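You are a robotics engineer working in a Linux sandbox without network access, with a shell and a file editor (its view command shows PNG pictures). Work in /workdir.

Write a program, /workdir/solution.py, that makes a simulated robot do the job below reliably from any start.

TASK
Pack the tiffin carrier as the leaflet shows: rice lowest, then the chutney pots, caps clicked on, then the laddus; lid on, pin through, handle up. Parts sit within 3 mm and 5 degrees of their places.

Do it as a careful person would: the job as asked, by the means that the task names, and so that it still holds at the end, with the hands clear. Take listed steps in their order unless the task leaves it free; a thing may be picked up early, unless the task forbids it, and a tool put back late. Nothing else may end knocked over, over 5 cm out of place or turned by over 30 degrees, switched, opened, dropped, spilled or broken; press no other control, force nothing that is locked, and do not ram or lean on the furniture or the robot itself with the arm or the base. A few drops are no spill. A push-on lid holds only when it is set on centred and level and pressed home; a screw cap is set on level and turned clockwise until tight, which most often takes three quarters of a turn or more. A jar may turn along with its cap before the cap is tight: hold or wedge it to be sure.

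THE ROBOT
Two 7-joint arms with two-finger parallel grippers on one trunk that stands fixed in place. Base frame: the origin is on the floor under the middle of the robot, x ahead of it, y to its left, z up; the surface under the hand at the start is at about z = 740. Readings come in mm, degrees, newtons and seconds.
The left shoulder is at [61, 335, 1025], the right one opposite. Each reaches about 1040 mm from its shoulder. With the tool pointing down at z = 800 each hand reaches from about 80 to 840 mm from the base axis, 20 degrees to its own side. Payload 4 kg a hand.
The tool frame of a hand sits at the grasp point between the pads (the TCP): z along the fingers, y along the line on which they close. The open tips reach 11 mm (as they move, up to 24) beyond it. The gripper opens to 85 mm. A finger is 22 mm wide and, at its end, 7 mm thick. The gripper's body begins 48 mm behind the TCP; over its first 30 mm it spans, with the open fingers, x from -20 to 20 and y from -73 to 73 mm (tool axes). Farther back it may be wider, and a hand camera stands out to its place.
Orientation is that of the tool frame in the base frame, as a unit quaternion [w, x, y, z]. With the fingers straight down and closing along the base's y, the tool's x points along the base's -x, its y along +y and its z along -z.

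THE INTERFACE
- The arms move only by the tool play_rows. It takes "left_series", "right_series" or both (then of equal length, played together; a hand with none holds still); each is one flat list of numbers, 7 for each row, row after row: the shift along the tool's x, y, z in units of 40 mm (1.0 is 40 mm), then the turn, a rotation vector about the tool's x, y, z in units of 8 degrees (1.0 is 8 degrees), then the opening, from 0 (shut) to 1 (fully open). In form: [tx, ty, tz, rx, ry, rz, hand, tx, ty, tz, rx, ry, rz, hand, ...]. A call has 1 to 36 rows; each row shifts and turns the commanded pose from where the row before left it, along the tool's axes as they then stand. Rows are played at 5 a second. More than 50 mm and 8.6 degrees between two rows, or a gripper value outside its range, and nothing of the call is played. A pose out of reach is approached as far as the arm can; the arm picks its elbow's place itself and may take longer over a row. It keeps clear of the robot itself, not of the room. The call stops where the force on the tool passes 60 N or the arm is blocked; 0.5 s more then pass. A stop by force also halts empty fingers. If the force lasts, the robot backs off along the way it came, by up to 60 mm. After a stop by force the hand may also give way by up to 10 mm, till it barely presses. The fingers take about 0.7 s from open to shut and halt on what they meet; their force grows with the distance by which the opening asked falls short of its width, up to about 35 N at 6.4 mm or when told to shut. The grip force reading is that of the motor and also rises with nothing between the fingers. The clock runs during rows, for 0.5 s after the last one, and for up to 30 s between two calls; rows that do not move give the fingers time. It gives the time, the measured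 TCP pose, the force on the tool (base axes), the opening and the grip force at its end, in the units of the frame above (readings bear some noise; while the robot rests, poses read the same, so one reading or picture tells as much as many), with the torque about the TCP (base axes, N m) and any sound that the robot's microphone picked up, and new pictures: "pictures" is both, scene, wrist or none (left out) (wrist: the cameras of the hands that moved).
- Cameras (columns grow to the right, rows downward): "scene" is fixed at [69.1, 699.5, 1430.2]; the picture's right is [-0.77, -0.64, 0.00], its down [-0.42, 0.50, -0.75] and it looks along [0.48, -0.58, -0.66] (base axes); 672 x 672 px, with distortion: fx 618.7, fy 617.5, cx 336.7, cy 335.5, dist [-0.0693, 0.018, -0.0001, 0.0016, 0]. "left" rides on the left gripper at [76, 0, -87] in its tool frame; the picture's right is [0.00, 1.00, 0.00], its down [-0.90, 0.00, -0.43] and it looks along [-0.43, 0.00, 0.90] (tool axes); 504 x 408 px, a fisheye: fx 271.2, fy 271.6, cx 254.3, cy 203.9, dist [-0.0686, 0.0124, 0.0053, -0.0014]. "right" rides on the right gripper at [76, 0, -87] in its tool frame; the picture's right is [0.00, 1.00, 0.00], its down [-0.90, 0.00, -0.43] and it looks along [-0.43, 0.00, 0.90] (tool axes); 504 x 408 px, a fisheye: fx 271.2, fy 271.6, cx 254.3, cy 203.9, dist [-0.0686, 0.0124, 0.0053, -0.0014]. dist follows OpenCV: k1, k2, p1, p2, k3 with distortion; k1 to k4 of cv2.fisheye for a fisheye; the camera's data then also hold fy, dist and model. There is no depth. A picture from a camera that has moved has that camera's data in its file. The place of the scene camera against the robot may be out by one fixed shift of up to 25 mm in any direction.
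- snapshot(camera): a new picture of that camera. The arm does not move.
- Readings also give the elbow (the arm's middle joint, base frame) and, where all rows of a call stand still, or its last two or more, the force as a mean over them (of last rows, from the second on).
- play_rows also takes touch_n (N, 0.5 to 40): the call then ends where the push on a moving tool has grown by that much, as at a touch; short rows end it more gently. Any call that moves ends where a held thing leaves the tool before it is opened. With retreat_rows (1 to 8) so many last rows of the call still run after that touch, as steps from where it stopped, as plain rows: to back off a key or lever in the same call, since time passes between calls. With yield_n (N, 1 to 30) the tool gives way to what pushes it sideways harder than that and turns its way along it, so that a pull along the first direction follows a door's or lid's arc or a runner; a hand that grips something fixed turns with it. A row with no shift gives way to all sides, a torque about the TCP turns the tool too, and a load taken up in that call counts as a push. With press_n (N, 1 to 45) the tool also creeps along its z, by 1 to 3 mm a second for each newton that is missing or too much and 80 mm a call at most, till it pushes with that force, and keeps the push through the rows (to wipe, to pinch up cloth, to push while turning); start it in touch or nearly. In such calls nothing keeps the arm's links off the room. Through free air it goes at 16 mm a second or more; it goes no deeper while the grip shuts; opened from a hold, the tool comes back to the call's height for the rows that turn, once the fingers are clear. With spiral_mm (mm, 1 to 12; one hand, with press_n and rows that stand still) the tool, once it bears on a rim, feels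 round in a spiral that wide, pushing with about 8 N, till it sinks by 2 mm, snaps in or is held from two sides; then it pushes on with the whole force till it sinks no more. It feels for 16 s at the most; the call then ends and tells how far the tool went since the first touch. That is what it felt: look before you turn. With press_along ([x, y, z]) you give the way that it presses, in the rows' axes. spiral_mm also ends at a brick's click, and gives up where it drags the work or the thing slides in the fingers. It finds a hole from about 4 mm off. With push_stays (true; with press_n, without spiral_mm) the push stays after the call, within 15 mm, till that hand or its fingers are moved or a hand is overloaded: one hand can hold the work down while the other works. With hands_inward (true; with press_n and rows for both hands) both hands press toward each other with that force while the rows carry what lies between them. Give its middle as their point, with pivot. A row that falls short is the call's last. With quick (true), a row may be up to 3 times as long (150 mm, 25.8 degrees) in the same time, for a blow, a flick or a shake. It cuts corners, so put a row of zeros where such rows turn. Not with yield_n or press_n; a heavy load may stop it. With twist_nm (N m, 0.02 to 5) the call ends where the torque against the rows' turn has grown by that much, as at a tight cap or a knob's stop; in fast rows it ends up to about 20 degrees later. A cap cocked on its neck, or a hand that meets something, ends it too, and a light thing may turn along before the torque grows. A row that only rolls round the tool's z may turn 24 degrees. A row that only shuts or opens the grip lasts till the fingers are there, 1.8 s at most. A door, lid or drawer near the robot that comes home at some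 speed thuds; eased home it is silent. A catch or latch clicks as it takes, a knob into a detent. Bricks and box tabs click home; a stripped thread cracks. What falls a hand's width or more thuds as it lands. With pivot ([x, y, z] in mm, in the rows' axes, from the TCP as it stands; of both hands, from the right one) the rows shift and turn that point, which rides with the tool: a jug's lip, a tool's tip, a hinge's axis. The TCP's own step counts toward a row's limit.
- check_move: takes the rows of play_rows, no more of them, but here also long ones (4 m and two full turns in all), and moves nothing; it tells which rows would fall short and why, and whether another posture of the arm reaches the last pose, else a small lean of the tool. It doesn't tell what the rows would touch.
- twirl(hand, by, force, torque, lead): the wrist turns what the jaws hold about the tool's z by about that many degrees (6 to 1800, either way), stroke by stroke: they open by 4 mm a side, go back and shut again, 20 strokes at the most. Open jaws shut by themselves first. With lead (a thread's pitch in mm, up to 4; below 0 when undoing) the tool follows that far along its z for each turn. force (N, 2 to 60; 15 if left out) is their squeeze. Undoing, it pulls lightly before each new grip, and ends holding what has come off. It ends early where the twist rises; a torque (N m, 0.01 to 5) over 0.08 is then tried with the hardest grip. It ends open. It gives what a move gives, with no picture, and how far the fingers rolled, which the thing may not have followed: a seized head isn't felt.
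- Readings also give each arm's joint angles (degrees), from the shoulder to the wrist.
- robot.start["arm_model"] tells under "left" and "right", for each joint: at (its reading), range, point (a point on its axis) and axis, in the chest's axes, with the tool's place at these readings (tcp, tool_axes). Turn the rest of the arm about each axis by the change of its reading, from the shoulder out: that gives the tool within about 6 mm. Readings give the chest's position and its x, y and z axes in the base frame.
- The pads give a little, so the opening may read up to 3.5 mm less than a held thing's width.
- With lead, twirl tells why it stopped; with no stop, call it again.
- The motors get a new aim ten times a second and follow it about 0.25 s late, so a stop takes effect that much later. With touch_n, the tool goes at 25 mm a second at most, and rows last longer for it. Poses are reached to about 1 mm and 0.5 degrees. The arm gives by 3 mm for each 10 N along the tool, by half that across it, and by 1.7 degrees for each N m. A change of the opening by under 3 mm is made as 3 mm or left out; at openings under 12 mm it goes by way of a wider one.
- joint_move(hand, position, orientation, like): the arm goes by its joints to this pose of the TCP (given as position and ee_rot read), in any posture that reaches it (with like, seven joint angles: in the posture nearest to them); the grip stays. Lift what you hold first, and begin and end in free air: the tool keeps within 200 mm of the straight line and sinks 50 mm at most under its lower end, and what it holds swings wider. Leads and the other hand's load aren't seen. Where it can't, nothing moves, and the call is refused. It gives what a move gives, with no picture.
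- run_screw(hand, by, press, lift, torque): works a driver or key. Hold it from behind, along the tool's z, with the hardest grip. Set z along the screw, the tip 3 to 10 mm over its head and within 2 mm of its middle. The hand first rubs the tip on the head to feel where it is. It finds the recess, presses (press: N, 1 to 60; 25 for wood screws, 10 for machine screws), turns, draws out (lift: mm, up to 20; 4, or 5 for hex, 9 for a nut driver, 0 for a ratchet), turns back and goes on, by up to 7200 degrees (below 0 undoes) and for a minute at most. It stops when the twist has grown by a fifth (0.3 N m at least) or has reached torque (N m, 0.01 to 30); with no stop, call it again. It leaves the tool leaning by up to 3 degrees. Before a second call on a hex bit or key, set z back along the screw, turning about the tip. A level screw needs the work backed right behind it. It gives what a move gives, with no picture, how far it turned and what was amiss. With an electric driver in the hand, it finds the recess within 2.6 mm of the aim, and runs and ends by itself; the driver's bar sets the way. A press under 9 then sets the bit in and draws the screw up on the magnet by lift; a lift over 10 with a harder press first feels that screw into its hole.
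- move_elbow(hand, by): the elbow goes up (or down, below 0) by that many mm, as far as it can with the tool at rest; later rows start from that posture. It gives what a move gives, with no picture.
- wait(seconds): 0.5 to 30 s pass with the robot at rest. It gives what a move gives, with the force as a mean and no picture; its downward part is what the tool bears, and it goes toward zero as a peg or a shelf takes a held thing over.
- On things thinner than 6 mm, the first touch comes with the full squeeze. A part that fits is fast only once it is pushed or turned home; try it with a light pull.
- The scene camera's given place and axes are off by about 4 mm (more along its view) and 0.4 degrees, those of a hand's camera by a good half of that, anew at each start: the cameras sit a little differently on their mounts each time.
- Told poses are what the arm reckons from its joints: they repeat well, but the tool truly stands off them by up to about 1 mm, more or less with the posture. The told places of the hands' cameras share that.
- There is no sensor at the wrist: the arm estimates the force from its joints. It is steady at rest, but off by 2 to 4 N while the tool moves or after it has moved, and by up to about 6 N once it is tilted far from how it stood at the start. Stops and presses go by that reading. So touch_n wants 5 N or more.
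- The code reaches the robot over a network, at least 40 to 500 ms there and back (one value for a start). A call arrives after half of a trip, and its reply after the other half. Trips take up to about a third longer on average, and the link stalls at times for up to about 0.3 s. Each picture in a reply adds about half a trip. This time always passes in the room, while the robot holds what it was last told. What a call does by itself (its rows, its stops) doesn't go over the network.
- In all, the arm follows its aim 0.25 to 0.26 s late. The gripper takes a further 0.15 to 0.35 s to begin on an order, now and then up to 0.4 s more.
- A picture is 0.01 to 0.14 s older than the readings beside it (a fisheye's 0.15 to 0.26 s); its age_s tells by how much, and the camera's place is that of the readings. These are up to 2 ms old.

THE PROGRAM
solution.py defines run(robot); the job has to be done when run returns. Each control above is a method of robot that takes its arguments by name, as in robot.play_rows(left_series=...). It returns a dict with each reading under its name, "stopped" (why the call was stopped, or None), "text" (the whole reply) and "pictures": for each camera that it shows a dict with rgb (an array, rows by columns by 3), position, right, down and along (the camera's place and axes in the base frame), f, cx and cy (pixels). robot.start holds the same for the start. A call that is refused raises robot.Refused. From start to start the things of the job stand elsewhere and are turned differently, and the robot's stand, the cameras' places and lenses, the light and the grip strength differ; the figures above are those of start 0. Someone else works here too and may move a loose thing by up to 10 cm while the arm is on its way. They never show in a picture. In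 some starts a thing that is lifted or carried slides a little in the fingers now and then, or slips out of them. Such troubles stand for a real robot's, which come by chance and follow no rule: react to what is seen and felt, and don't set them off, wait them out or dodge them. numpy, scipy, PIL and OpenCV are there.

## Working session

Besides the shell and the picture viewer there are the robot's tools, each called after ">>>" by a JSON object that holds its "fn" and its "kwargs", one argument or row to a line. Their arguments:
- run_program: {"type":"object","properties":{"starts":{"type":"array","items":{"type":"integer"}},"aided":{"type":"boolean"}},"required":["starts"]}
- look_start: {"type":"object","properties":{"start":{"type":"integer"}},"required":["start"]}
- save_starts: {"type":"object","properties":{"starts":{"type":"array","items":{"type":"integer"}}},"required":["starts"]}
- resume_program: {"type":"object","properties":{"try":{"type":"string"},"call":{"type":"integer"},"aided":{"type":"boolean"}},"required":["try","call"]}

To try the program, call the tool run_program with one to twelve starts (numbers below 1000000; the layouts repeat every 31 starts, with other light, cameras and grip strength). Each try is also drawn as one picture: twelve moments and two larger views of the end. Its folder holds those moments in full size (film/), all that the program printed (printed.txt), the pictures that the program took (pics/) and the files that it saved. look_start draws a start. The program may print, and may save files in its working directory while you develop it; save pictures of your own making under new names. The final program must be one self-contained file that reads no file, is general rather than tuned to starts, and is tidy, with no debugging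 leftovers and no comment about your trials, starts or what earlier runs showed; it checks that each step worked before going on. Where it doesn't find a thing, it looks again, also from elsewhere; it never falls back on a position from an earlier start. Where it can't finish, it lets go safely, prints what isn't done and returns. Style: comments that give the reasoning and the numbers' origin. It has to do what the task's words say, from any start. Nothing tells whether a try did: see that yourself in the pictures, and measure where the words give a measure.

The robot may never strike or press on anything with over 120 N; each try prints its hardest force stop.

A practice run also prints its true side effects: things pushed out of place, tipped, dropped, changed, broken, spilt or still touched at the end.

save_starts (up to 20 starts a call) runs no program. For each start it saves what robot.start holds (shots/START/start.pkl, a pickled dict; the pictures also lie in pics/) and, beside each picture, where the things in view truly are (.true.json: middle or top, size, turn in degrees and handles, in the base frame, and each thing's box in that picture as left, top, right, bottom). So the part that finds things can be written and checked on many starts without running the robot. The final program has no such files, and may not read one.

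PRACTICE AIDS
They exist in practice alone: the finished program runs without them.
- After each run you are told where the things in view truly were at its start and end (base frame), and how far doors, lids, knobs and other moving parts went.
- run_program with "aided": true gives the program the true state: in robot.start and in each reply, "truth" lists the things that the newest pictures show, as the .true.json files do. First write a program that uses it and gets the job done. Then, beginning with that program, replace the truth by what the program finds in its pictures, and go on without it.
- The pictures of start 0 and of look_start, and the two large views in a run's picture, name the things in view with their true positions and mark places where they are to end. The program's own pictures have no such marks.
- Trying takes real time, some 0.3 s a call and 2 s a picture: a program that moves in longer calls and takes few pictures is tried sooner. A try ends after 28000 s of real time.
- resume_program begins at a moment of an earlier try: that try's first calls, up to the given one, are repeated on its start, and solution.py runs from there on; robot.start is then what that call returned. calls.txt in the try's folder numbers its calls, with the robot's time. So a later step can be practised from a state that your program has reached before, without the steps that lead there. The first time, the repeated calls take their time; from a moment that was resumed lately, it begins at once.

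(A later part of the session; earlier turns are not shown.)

>>> {"fn": "run_program", "kwargs": {
  "starts": [1,2,3,26],
  "aided": true
}}

```text
start 1: the program ran to its end; ended at 1468 s after 620 calls; force stops 0; side effects: none; picture: runs/024_start1/film.png
truly, at the start (base frame, mm): tiffin frame middle [573.0, -39.0, 843.0], turned -93.0 degrees; rice tier middle [515.0, 140.0, 767.0], turned 180.0 degrees; tiffin tier middle [769.0, 151.0, 767.0], turned -77.0 degrees; tiffin tier middle [704.0, 408.0, 767.0], turned -95.0 degrees; chutney pot middle [447.0, -38.0, 755.0], turned -170.0 degrees; chutney pot middle [567.0, -329.0, 755.0], turned 81.0 degrees; chutney pot middle [524.0, -451.0, 755.0], turned 95.0 degrees; laddu middle [725.0, -98.0, 759.0], turned 90.0 degrees; laddu middle [670.0, -533.0, 759.0], turned -157.0 degrees; laddu middle [523.0, -168.0, 759.0], turned -15.0 degrees; laddu middle [740.0, -433.0, 759.0], turned -172.0 degrees; tiffin lid middle [502.0, 398.0, 755.0], turned -149.0 degrees; locking pin middle [747.0, -317.0, 746.0], turned 42.0 degrees; blue pot cap middle [608.0, -172.0, 745.0], turned -42.0 degrees; blue pot cap middle [510.0, -249.0, 745.0], turned -107.0 degrees; blue pot cap middle [427.0, -416.0, 745.0], turned 75.0 degrees
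truly, at the end (base frame, mm): tiffin frame middle [599.0, -10.0, 843.0], turned -83.0 degrees; rice tier middle [601.0, -9.0, 770.0], turned 115.0 degrees; tiffin tier middle [600.0, -11.0, 870.0], turned -42.0 degrees; tiffin tier middle [601.0, -9.0, 820.0], turned -12.0 degrees; laddu middle [725.0, -98.0, 759.0], turned 90.0 degrees; laddu middle [671.0, -527.0, 759.0], turned -154.0 degrees; laddu middle [523.0, -168.0, 759.0], turned -15.0 degrees; laddu middle [740.0, -433.0, 759.0], turned -172.0 degrees; tiffin lid middle [502.0, 398.0, 755.0], turned -149.0 degrees; locking pin middle [747.0, -317.0, 746.0], turned 42.0 degrees; pin rest middle [658.0, -321.0, 752.0], turned -105.0 degrees
truly, parts that move: tiffin handle turns from -100 (shut) to 0 (open) degrees: -100 at the start, -100 to -100 on the way, -100 at the end
the rice tier does not come to rest at its height; looking again
the right arm was stopped: stopped in row 6 (right hand): the held thing left the tool; the commanded pose is now the measured one; looking again
the cap does not come to rest at its height; looking again
the right arm was stopped: stopped in row 8 (right hand): the held thing left the tool; the commanded pose is now the measured one; looking again
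the cap does not come to rest at its height; looking again
the right arm was stopped: stopped in row 6 (right hand): the held thing left the tool; the commanded pose is now the measured one; looking again
Not done: laddu, laddu, laddu, laddu, lid, pin, handle
ric0.0 tie2.0 tie0.0 gre2.3 gre0.5 red1.9 red1.0 whi2.7 whi0.5 cap4.1 cap0.5 cap2.9 cap1.3 cap3.3 tie1.4 real 1152s

start 2: the program ran to its end; ended at 1330 s after 507 calls; force stops 0; side effects: tiffin laddu is still touched; picture: runs/024_start2/film.png
truly, at the start (base frame, mm): tiffin frame middle [600.0, -42.0, 843.0], turned -93.0 degrees; rice tier middle [452.0, 154.0, 767.0], turned 19.0 degrees; tiffin tier middle [636.0, 127.0, 767.0], turned -94.0 degrees; tiffin tier middle [641.0, 325.0, 767.0], turned -85.0 degrees; chutney pot middle [446.0, -320.0, 755.0], turned 159.0 degrees; chutney pot middle [464.0, -100.0, 755.0], turned -61.0 degrees; chutney pot middle [765.0, -339.0, 755.0], turned -122.0 degrees; laddu middle [511.0, -242.0, 759.0], turned 55.0 degrees; laddu middle [723.0, -107.0, 759.0], turned 5.0 degrees; laddu middle [550.0, -442.0, 759.0], turned 45.0 degrees; laddu middle [493.0, -508.0, 759.0], turned -96.0 degrees; tiffin lid middle [457.0, 351.0, 755.0], turned -72.0 degrees; locking pin middle [794.0, -95.0, 746.0], turned 82.0 degrees; blue pot cap middle [846.0, -43.0, 745.0], turned 117.0 degrees; blue pot cap middle [609.0, -267.0, 745.0], turned 4.0 degrees; blue pot cap middle [446.0, -432.0, 745.0], turned 179.0 degrees
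truly, at the end (base frame, mm): tiffin frame middle [601.0, -43.0, 843.0], turned -93.0 degrees; rice tier middle [602.0, -43.0, 770.0], turned -149.0 degrees; tiffin tier middle [602.0, -43.0, 820.0], turned -103.0 degrees; tiffin tier middle [600.0, -43.0, 870.0], turned 51.0 degrees; laddu middle [511.0, -242.0, 759.0], turned 55.0 degrees; laddu middle [723.0, -107.0, 759.0], turned 5.0 degrees; laddu middle [554.0, -446.0, 759.0], turned 53.0 degrees; laddu middle [492.0, -509.0, 1005.0], turned -96.0 degrees; locking pin middle [794.0, -95.0, 746.0], turned 82.0 degrees; pin rest middle [673.0, -300.0, 752.0], turned -90.0 degrees
truly, parts that move: tiffin handle turns from -100 (shut) to 0 (open) degrees: -100 at the start, -100 to -100 on the way, -100 at the end
the rice tier does not come to rest at its height; looking again
the white pot does not come to rest at its height; looking again
the white pot does not come to rest at its height
the white pot does not come to rest at its height
the white pot does not come to rest at its height
the white pot can't be put down; looking again
the white pot does not come to rest at its height
the white pot does not come to rest at its height
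the white pot does not come to rest at its height
the white pot can't be put down; looking again
the white pot does not come to rest at its height
the white pot does not come to rest at its height
the white pot does not come to rest at its height
the white pot can't be put down; looking again
the white pot does not come to rest at its height
the right arm was stopped: stopped in row 7 (right hand): the held thing left the tool; the commanded pose is now the measured one
the right arm was stopped: stopped in row 3 (right hand): the held thing left the tool; the commanded pose is now the measured one; looking again
Not done: laddu, laddu, laddu, laddu, lid, pin, handle
ric0.0 tie1.0 gre2.5 red1.5 red1.6 whi3.0 whi0.4 cap1.7 cap1.6 cap1.5 cap1.5 cap1.4 tie1.0 real 1081s

start 3: the program ran to its end; ended at 1808 s after 774 calls; force stops 0; side effects: tiffin laddu on the floor; picture: runs/024_start3/film.png
truly, at the start (base frame, mm): tiffin frame middle [649.0, -23.0, 843.0], turned 157.0 degrees; rice tier middle [509.0, 176.0, 767.0], turned -89.0 degrees; tiffin tier middle [672.0, 165.0, 767.0], turned -89.0 degrees; tiffin tier middle [688.0, 336.0, 767.0], turned -100.0 degrees; chutney pot middle [480.0, 40.0, 755.0], turned -127.0 degrees; chutney pot middle [478.0, -95.0, 755.0], turned -27.0 degrees; chutney pot middle [481.0, -177.0, 755.0], turned 93.0 degrees; laddu middle [718.0, -511.0, 759.0], turned 173.0 degrees; laddu middle [632.0, -164.0, 759.0], turned 66.0 degrees; laddu middle [803.0, -239.0, 759.0], turned 86.0 degrees; laddu middle [463.0, -424.0, 759.0], turned -38.0 degrees; tiffin lid middle [500.0, 419.0, 755.0], turned -106.0 degrees; locking pin middle [551.0, -411.0, 746.0], turned -107.0 degrees; blue pot cap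 middle [816.0, -313.0, 745.0], turned -123.0 degrees; blue pot cap middle [526.0, -294.0, 745.0], turned -148.0 degrees; blue pot cap middle [607.0, -393.0, 745.0], turned -113.0 degrees
truly, at the end (base frame, mm): tiffin frame middle [615.0, -27.0, 843.0], turned -84.0 degrees; rice tier middle [615.0, -27.0, 771.0], turned -166.0 degrees; tiffin tier middle [616.0, -27.0, 870.0], turned 20.0 degrees; tiffin tier middle [616.0, -26.0, 821.0], turned 7.0 degrees; laddu middle [648.0, -53.0, 868.0], turned 77.0 degrees; laddu middle [632.0, -164.0, 759.0], turned 66.0 degrees; laddu middle [803.0, -239.0, 759.0], turned 86.0 degrees; laddu middle [344.0, -517.0, 18.0], turned -144.0 degrees; tiffin lid middle [500.0, 419.0, 755.0], turned -106.0 degrees; locking pin middle [551.0, -411.0, 746.0], turned -107.0 degrees; tiffin handle middle [698.0, -17.0, 925.0], turned to -100.0 degrees (shut -100.0, open 0.0); pin rest middle [723.0, -250.0, 752.0], turned -90.0 degrees
truly, parts that move: tiffin handle turns from -100 (shut) to 0 (open) degrees: -100 at the start, -100 to -100 on the way, -100 at the end
the rice tier does not come to rest at its height; looking again
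the rice tier does not come to rest at its height; looking again
the right arm was stopped: stopped in row 14 (right hand): the held thing left the tool; the commanded pose is now the measured one; looking again
not found: laddu; looking again
not found: laddu; looking again
not found: laddu; looking again
Not done: laddu, laddu, laddu, lid, pin, handle
ric2.0 tie1.0 gre1.8 red0.7 red0.7 whi0.7 whi3.0 cap4.9 cap1.1 cap2.5 cap0.7 cap2.9 cap1.6 tie1.0 lad1.2 lad2.1 real 1376s

start 26: the program ran to its end; ended at 1830 s after 727 calls; force stops 0; side effects: none; picture: runs/024_start26/film.png
truly, at the start (base frame, mm): tiffin frame middle [558.0, -83.0, 843.0], turned 127.0 degrees; rice tier middle [485.0, 143.0, 767.0], turned -87.0 degrees; tiffin tier middle [655.0, 136.0, 767.0], turned -87.0 degrees; tiffin tier middle [658.0, 345.0, 767.0], turned -67.0 degrees; chutney pot middle [711.0, -399.0, 755.0], turned 153.0 degrees; chutney pot middle [598.0, -577.0, 755.0], turned 111.0 degrees; chutney pot middle [406.0, -397.0, 755.0], turned -39.0 degrees; laddu middle [599.0, -251.0, 759.0], turned 43.0 degrees; laddu middle [756.0, -22.0, 759.0], turned 33.0 degrees; laddu middle [565.0, -388.0, 759.0], turned -89.0 degrees; laddu middle [452.0, -275.0, 759.0], turned 121.0 degrees; tiffin lid middle [467.0, 330.0, 755.0], turned -89.0 degrees; locking pin middle [850.0, -175.0, 746.0], turned 113.0 degrees; blue pot cap middle [403.0, -133.0, 745.0], turned -102.0 degrees; blue pot cap middle [525.0, -282.0, 745.0], turned 83.0 degrees; blue pot cap middle [510.0, -498.0, 745.0], turned 151.0 degrees
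truly, at the end (base frame, mm): tiffin frame middle [557.0, -84.0, 843.0], turned -84.0 degrees; rice tier middle [558.0, -83.0, 771.0], turned -161.0 degrees; tiffin tier middle [559.0, -83.0, 820.0], turned -112.0 degrees; tiffin tier middle [557.0, -82.0, 870.0], turned 66.0 degrees; tiffin lid middle [558.0, -83.0, 908.0], turned -28.0 degrees; locking pin middle [850.0, -175.0, 746.0], turned 113.0 degrees; tiffin handle middle [640.0, -75.0, 925.0], turned to -100.0 degrees (shut -100.0, open 0.0); pin rest middle [728.0, -198.0, 752.0], turned -113.0 degrees; tiffin carrier leaflet middle [924.0, 248.0, 873.0], turned -100.0 degrees
truly, parts that move: tiffin handle turns from -100 (shut) to 0 (open) degrees: -100 at the start, -100 to -100 on the way, -100 at the end
the cap does not come to rest at its height; looking again
the left arm was stopped: stopped in row 6 (left hand): the held thing left the tool; the commanded pose is now the measured one; looking again
the pin is no longer where it was; looking again
the pin is no longer where it was; looking again
the pin is no longer where it was; looking again
the pin is no longer where it was; looking again
Not done: pin, handle
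ric1.4 tie2.2 gre0.7 gre0.4 red2.1 whi1.4 cap2.7 cap0.4 cap1.2 cap4.7 cap0.7 cap1.4 cap1.1 tie2.2 tie2.0 lad1.2 lad1.2 lad1.2 lad2.1 lad0.8 lad2.4 lad1.5 lid1.4 real 1374s
```

```bash
cd /workdir/dev; wc -l s1.py s2.py s3.py s4.py s5.py s6.py dbg.py; ls ../runs | tail -20
```

```text
  192 s1.py
  211 s2.py
  266 s3.py
  262 s4.py
  264 s5.py
  413 s6.py
   85 dbg.py
 1693 total
018_start1
019_start1
020_start10
020_start11
020_start13
020_start17
020_start2
020_start22
021_start19
021_start9
022_start0
022_start25
022_start26
022_start30
023_start0
023_start26
024_start1
024_start2
024_start26
024_start3
```

```bash
cd /workdir/dev; cat s6.py
```

```text
# ---------------------------------------------------------------- carrying

class Carry:
    """One thing's way in one hand, from its stand to its place."""

    def __init__(self, scene, stand):
        self.scene, self.source = scene, stand
        self.arm, self.thing, self.hold = stand[:3]
        self.top = scene.top(self.thing)
        self.in_hand = None  # the thing's pose in tool axes, while it is held
        self.left_at = None  # the tool's pose as it let go in the frame

    def way_up(self, tool, slant=False):
        return self.arm.ascent(tool, slant, self.top)

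    def rise(self, slant=False):
        self.arm.play(self.way_up(self.arm.pose, slant)[1:], still=2)

    def lower(self, way):
        """Goes down a way up, feeling for anything that has come into it."""
        for stop in way[::-1]:
            if self.arm.feel(stop, 5):
                raise Trouble(f"something is in the way of the {self.thing.name}")

    def sight(self, by):
        view = self.arm.look()
        if self.thing.in_view(view) and not self.thing.refit([view], by):
            raise Trouble(f"the {self.thing.name} is no longer where it was")
        return view

    def take(self):
        """Someone may move the thing at any time, so it is looked at from the top, halfway and between the fingers."""
        arm, thing, slant = self.arm, self.thing, self.source.slant
        thing.pose = self.source.pose

        def way():
            return self.way_up(thing.pose @ self.hold.tool, slant)

        arm.travel(way()[-1], opening=self.hold.opening)
        self.scene.check_around(thing, self.sight(10))
        try:
            arm.play(way()[:3:-1], still=2)
            self.sight(4)
            self.lower([way()[0], way()[2]] if slant else way()[:1])
            self.sight(3)
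            self.close()
        finally:
            self.rise(slant)

    def squeeze(self):
        arm, hold = self.arm, self.hold
        if self.thing.shape == "laddu":
            # A laddu dents from 7 N on. Asking for 1.7 mm less than its width gives about 4.5 N.
            asked = 40.0
            while arm.grip(asked) and arm.read("finger_force") < 3 and asked > 34:
                asked = min(arm.width - 1.7, asked - 0.5)
                arm.grip(46)  # the opening only follows changes of over 3 mm
        else:
            # 4 mm short of a thing's width gives some 20 N, 7 mm the full 35 N.
            arm.grip(hold.width - (4 if self.thing.shape == "pot" else 7.5))
        if not self.grips() or arm.width > hold.width + 3:
            arm.grip(hold.release)
            raise Trouble(f"the fingers missed the {self.thing.name}")

    def grips(self):
        """Whether something keeps the fingers from the opening asked."""
        return self.arm.width > self.arm.opening + (0.9 if self.thing.shape == "laddu" else 1.8)

    def close(self):
        seen, planned = self.arm.pose.inverse() @ self.thing.pose, self.hold.tool.inverse()
        self.squeeze()
        # The jaws centre a thing along their closing line, and a tier's wall across it too; the rest is as it was seen.
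        self.in_hand = planned.moved((seen.p - planned.p) * (self.thing.shape != "tier", 0, 1))
        self.arm.pivot = self.in_hand.out(PIN_TIP / 2 * X * (self.thing.shape == "pin"))

    def release(self):
        self.arm.grip(self.hold.release)
        self.in_hand, self.arm.pivot = None, np.zeros(3)

    def look(self):
        """A picture past the load, whose pose in the fingers is checked first."""
        view, thing = self.arm.look(), self.thing
        if not self.grips():
            raise Trouble(f"the {thing.name} has left the hand")
        thing.pose = view.tool @ self.in_hand
        self.track(view)
        if thing.shape != "frame":
            foot = thing.underside()[:, :3] * 1.05
            view.hide(thing.pose.out(np.vstack([foot, foot + thing.kind.height * Z])))
        return view

    def track(self, view):
        pass

    def set_down(self, goal, early):
        """Lowers the load until it bears, which may be so many mm above the goal."""
        arm = self.arm
        if self.thing.shape == "laddu":
            arm.move(goal.moved(0.5 * Z), step=3)  # its light hold would slide before a touch is felt
        elif not arm.feel(goal.moved(-7 * Z), 2) or arm.pose.p[2] - goal.p[2] > early:
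            raise Trouble(f"the {self.thing.name} does not come to rest at its height")

    def leave(self, stand):
        """Puts the load down on the table."""
        arm = self.arm

        def way():
            return self.way_up(stand.pose @ self.in_hand.inverse(), stand.slant)

        arm.travel(way()[-1], top=self.top)
        self.look()
        try:
            arm.play(way()[:3:-1])
            self.lower(way()[3:4])
            self.set_down(way()[0], 20)
            self.release()
            self.thing.pose = stand.pose
        finally:
            self.rise(stand.slant)

    def sight_frame(self, by):
        if not self.scene.frame.refit([self.look()], by):
            raise Trouble("the frame is no longer where it was")

    def pack(self, fitting):
        """Lowers the load to its place in the frame."""
        arm, frame = self.arm, self.scene.frame

        def goal():
            return frame.pose @ fitting.place @ self.in_hand.inverse()

        arm.travel(arm.viewpoint(frame.pose.p, goal().R))
        self.sight_frame(10)
        arm.move(goal().moved(fitting.entry), step=30, still=2)
        try:
            self.lower([goal().moved(12 * Z)])
            self.look()
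            arm.move(goal().moved(8 * Z), step=4)
            self.set_down(goal(), 4 if self.thing.shape == "cap" else 2.5)
            if self.thing.shape == "cap":
                self.press()
            self.left_at = arm.pose
            self.release()
        finally:
            self.rise()

    def nudge(self, shift):
        """Takes the packed thing again as it was left, and moves it by a few mm."""
        arm, goal = self.arm, self.left_at.moved(shift)
        arm.travel(arm.drawn_in(self.left_at.lifted_to(CRUISE)), opening=self.hold.release)
        arm.move(self.left_at.moved(max(TABLE + FRAME_TOP + 40 - self.left_at.p[2], 20) * Z))
        try:
            self.lower([self.left_at])
            self.squeeze()
            arm.move(self.left_at.moved(2 * Z), goal.moved(2 * Z), step=2)
            self.set_down(goal, 2.5)
            self.left_at = arm.pose
        finally:
            self.release()
            self.rise()

    def press(self):
        """Presses the cap until it clicks."""
        arm = self.arm
        # The arm gives twice as much along the tool as across it: this way of creeping pushes straight down.
        along, resting = unit((-Z @ arm.pose.R) * (0.5, 0.5, 1)), arm.read("force")[2]
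        for force in (12, 22, 30, 38, 45):
            arm.play([], still=8, press_n=force, press_along=[float(v) for v in along])
            clicked = "snap" in arm.rig.reading["text"]
            if clicked:
                break
        for _ in range(3):
            push = arm.read("force")[2] - resting
            if push > 3:
                arm.move(arm.pose.moved(-0.28 * push * arm.pose.R @ along), step=4)
        if not clicked:
            raise Trouble("the cap does not click")

    def thread(self, fitting):
        """Pushes the pin through both uprights."""
        arm, frame = self.arm, self.scene.frame

        def goal(tip):
            return frame.pose @ fitting.place.moved((tip + PIN_TIP - fitting.place.p[0]) * X) @ self.in_hand.inverse()

        arm.travel(arm.viewpoint(frame.pose.p, goal(0).R, self.top), top=self.top)
        self.sight_frame(10)
        arm.travel(*self.way_up(goal(UPRIGHT_X + 14))[::-1], top=self.top)
        self.look()
        for tip in (UPRIGHT_X - 10, -UPRIGHT_X + 8, -UPRIGHT_X - 10, fitting.place.p[0] - PIN_TIP):
            arm.move(goal(tip), step=4, still=2)
            self.look()
        self.release()
        arm.move(arm.pose.moved(-50 * arm.pose.R[:, 2]), step=15)


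# --------------------------------------------------------------------- job

# Bearing, distance, roll and lean of the views over the table; the rolled ones help to calibrate.
SURVEY = ((22, 380, 0, -20), (22, 600, 0, -20), (-18, 600, 0, -20), (-18, 380, 0, -20), (0, 500, 100, 0), (0, 500, -100, 0))


class Job:
    def __init__(self, robot):
        self.rig = Rig(robot)
        self.arms = list(self.rig.arms)
        self.scene = self.carry = self.active = None
        self.done, self.finished = 0, False
        self.packed, self.offset = {}, np.zeros(3)  # as seen, in frame axes: the things by slot, and the top tier

    def use(self, arm):
        """Only one arm is over the table at a time; with None, neither is."""
        if self.active not in (None, arm):
            self.active.park()
        self.active = arm
        return arm

    def sweep(self, arm, stations, skew):
        views = []
        for bearing, far, roll, lean in stations:
            self.use(arm).travel(arm.station((bearing + skew) * arm.side, far + 2 * skew, 1040, roll * arm.side, lean),
                                 opening=FULL_OPENING)
            views.append(arm.look())
        return views

    def survey(self):
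        """Finds all that is left to pack, looking again from other places if something is missing."""
        wanted = Counter(["frame"] + [step.name for step in STEPS[self.done:]])
        stacked = sum(KINDS[step.name].radius > 50 for step in STEPS[:self.done])
        for skew in (0, 9, -9):
            self.use(None)
            views = {arm: self.sweep(arm, SURVEY, skew) for arm in self.arms[::-1]}
            table = TableMap(sum(views.values(), []))
            for arm in self.arms:
                outer = [(62, far, 0, -20) for far in (600, 380)
                         if table.on_table[table.cells(arm.station(62 * arm.side, far, 0).p)]]
                views[arm] += self.sweep(arm, outer, skew)
            if self.scene is None:
                errors = {arm: calibrate(views[arm]) for arm in self.arms}
                views = {arm: views[arm] for arm in self.arms if errors[arm] is not None}
            table = TableMap(sum(views.values(), []))
            things = find_things(table, wanted, stacked)
            missing = wanted - Counter(thing.name for thing in things)
            if not missing:
                break
        else:
            raise Trouble("not found: " + ", ".join(missing))
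        first, self.arms = self.scene is None, [arm for arm in self.arms if arm in views]
        self.scene = Scene(table, things, self.arms)
        for arm in self.arms if first else ():
            error = calibrate(views[arm] + self.low_views(arm))
            arm.mount_error = errors[arm] if error is None else error
        self.use(None)

    def low_views(self, arm):
        """Two views from close over free table, which tell the camera's shift from its turn."""
        for spot in self.scene.free_poses(Thing("tier", standing(Z)), arm):
            outward = spot.p - arm.shoulder
            ways = [arm.ascent(arm.station(heading(outward), apart(spot.p, arm.shoulder), TABLE + 110, roll))
                    for roll in (-90, 90)]
            if all(arm.ease(way[0]) > 1 and clearance(arm.balls(way[0], FULL_OPENING), self.scene.obstacles()) > 19
                   for way in ways):
                return [self.use(arm).travel(*way[::-1]) or arm.look() for way in ways]
        return []

    def take(self, stand):
        self.use(stand.arm)
        self.carry = Carry(self.scene, stand)
        self.carry.take()
        return self.carry

    def set_aside(self, thing, kept=(), then=None):
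        way = self.scene.way_aside(thing, kept, then)
        if way:
            self.take(way[0]).leave(way[1])
        return bool(way)

    def lay_pin_flat(self, pin):
        arm = self.use(min(self.arms, key=lambda a: apart(a.shoulder, pin.pose.p)))
        R = pointing_down(heading(arm.shoulder - pin.pose.p), -20)
        # Its height shows only in views from both sides.
        pin.locate([arm.travel(arm.viewpoint(pin.pose.out((80, side, 0)), R)) or arm.look() for side in (-110, 110, 0)])
        if not (self.set_aside(pin, then=len(STEPS) - 1) or self.set_aside(pin)):
            raise Trouble("the pin can't be reached")

    def prepare(self):
        """Lays the pin flat, and puts the empty frame where the hands can work in it."""
        scene = self.scene
        if self.done == 0 and not scene.suits(scene.frame.pose, 0, 1.5):
            scene.goal = scene.frame_goal(0)
        for pin in [t for t in scene.loose if t.shape == "pin" and not t.is_flat]:
            self.lay_pin_flat(pin)
        while scene.goal:
            for thing in scene.in_the_way(scene.goal.p):
                if not self.set_aside(thing):
                    raise Trouble(f"the {thing.name} is in the way")
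            take, leave = scene.frame_way(scene.goal)
            self.take(take).leave(leave)
            if abs(wrap(leave.pose.yaw - scene.goal.yaw)) < 1:
                scene.goal = None

    def plan(self):
        """A stand and a fitting for the step. A thing out of reach or hemmed in is first put elsewhere."""
        scene = self.scene
        for _ in range(4):
            things = [t for t in scene.loose if t.name == STEPS[self.done].name]
            things.sort(key=lambda t: apart(t.pose.p, scene.frame.pose.p), reverse=True)
            way = scene.direct_way(self.done, [(t, t.pose) for t in things])
            if way:
                return way
            others = sorted((t for t in scene.loose if t not in things),
                            key=lambda t: apart(t.pose.p, things[0].pose.p) - t.kind.radius)
            if not (any(self.set_aside(t, then=self.done) for t in things)
                    or any(self.set_aside(t, kept=[np.array([(*things[0].pose.p, 130)])]) for t in others[:3])):
                break
        raise Trouble(f"the {STEPS[self.done].name} can't be brought to its place")

    def step(self):
        stand, fitting = self.plan()
        thing, frame, place = stand.thing, self.scene.frame, STEPS[self.done].place
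        # The aim lies halfway between the leaflet's place in the frame and that in the tier below.
        aim, slot = place + self.offset / 2 * (thing.shape != "pin"), round(heading(place))
        start = at_height(self.packed[slot], aim[2]) if thing.shape == "cap" else aim
        carry = self.take(stand)
        (carry.thread if thing.shape == "pin" else carry.pack)(fitting._replace(place=Pose(start, fitting.place.R)))
        self.done += 1
        self.scene.loose.remove(thing)
        self.scene.fresh, self.packed[slot] = False, start
        if thing.kind.radius > 50:
            frame.stack(frame.stacked + 1)
        for tries_left in (2, 1, 0):
            seen = self.inspect(stand.arm, thing, start)
            if thing.kind.radius > 50:
                self.offset = flat(seen)
            self.packed[slot] = seen
            if apart(seen, aim) < 1.5 or not tries_left or thing.shape == "pin":
                break
            carry.nudge(frame.pose.R @ flat(aim - seen))

    def inspect(self, arm, thing, place):
        """Where a packed thing stands, in frame axes, as seen from straight above."""
        frame = self.scene.frame
        arm.travel(arm.viewpoint(frame.pose.p, arm.pose.R), opening=FULL_OPENING)
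        view = arm.look()
        if not frame.refit([view], 6):
            raise Trouble("the frame is no longer where it was")
        thing.pose = frame.pose @ standing(place, 180)
        thing.refit([view], 6)
        return frame.pose.into(thing.pose.p)

    def raise_handle(self):
        frame = self.scene.frame
        arm, R = next(handle_ways(self.arms, frame.pose), (None, None))
        if arm is None:
            raise Trouble("the handle can't be reached")
        self.use(arm).travel(arm.viewpoint(frame.pose.p, frame.pose.R @ R), opening=30)
        if not frame.refit([arm.look()], 10):
            raise Trouble("the frame is no longer where it was")
        grasp = handle_grasp(frame.pose, R, FOLDED)
        arm.travel(*arm.ascent(grasp)[:2:-1])
        arm.feel(grasp, 5)
        arm.grip(11.5)
        arm.play([handle_grasp(frame.pose, R, raised) for raised in np.arange(FOLDED, RAISED + 1, 2.5)], still=2)
        arm.grip(30)
        arm.move(arm.pose.moved(-20 * arm.pose.R[:, 2]), step=10)
        self.use(None)
        self.finished = True

    def put_down(self):
        """Frees the hand, on free table if there is any."""
        carry, scene = self.carry, self.scene
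        if carry is None or carry.in_hand is None:
            return
        kept = [np.array([(*scene.frame.pose.p, 250)])]  # the frame may have been moved by 100 mm
        for _ in range(3):
            if not carry.grips():
                break
            stand = carry.thing is not scene.frame and scene.free_stand(carry.arm, carry.thing, carry.hold, carry.arm, kept)
            try:
                return carry.leave(stand or carry.source)
            except Trouble as trouble:
                print(trouble)
                kept.append(np.array([(*(stand or carry.source).pose.p, 80)]))
        else:
            raise Trouble(f"the {carry.thing.name} can't be put down")
        carry.release()

    def run(self):
        for arm in self.arms:
            arm.park()
        for _ in range(6):
            try:
                self.put_down()
                self.survey()
                self.prepare()
                while self.done < len(STEPS):
                    self.step()
                return self.raise_handle()
            except Trouble as trouble:
                print(f"{trouble}; looking again")
        self.put_down()


def run(robot):
    job = Job(robot)
    try:
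        job.run()
    except Trouble as trouble:
        print(trouble)
    if not job.finished:
        print("Not done:", ", ".join([step.name for step in STEPS[job.done:]] + ["handle"]))
```

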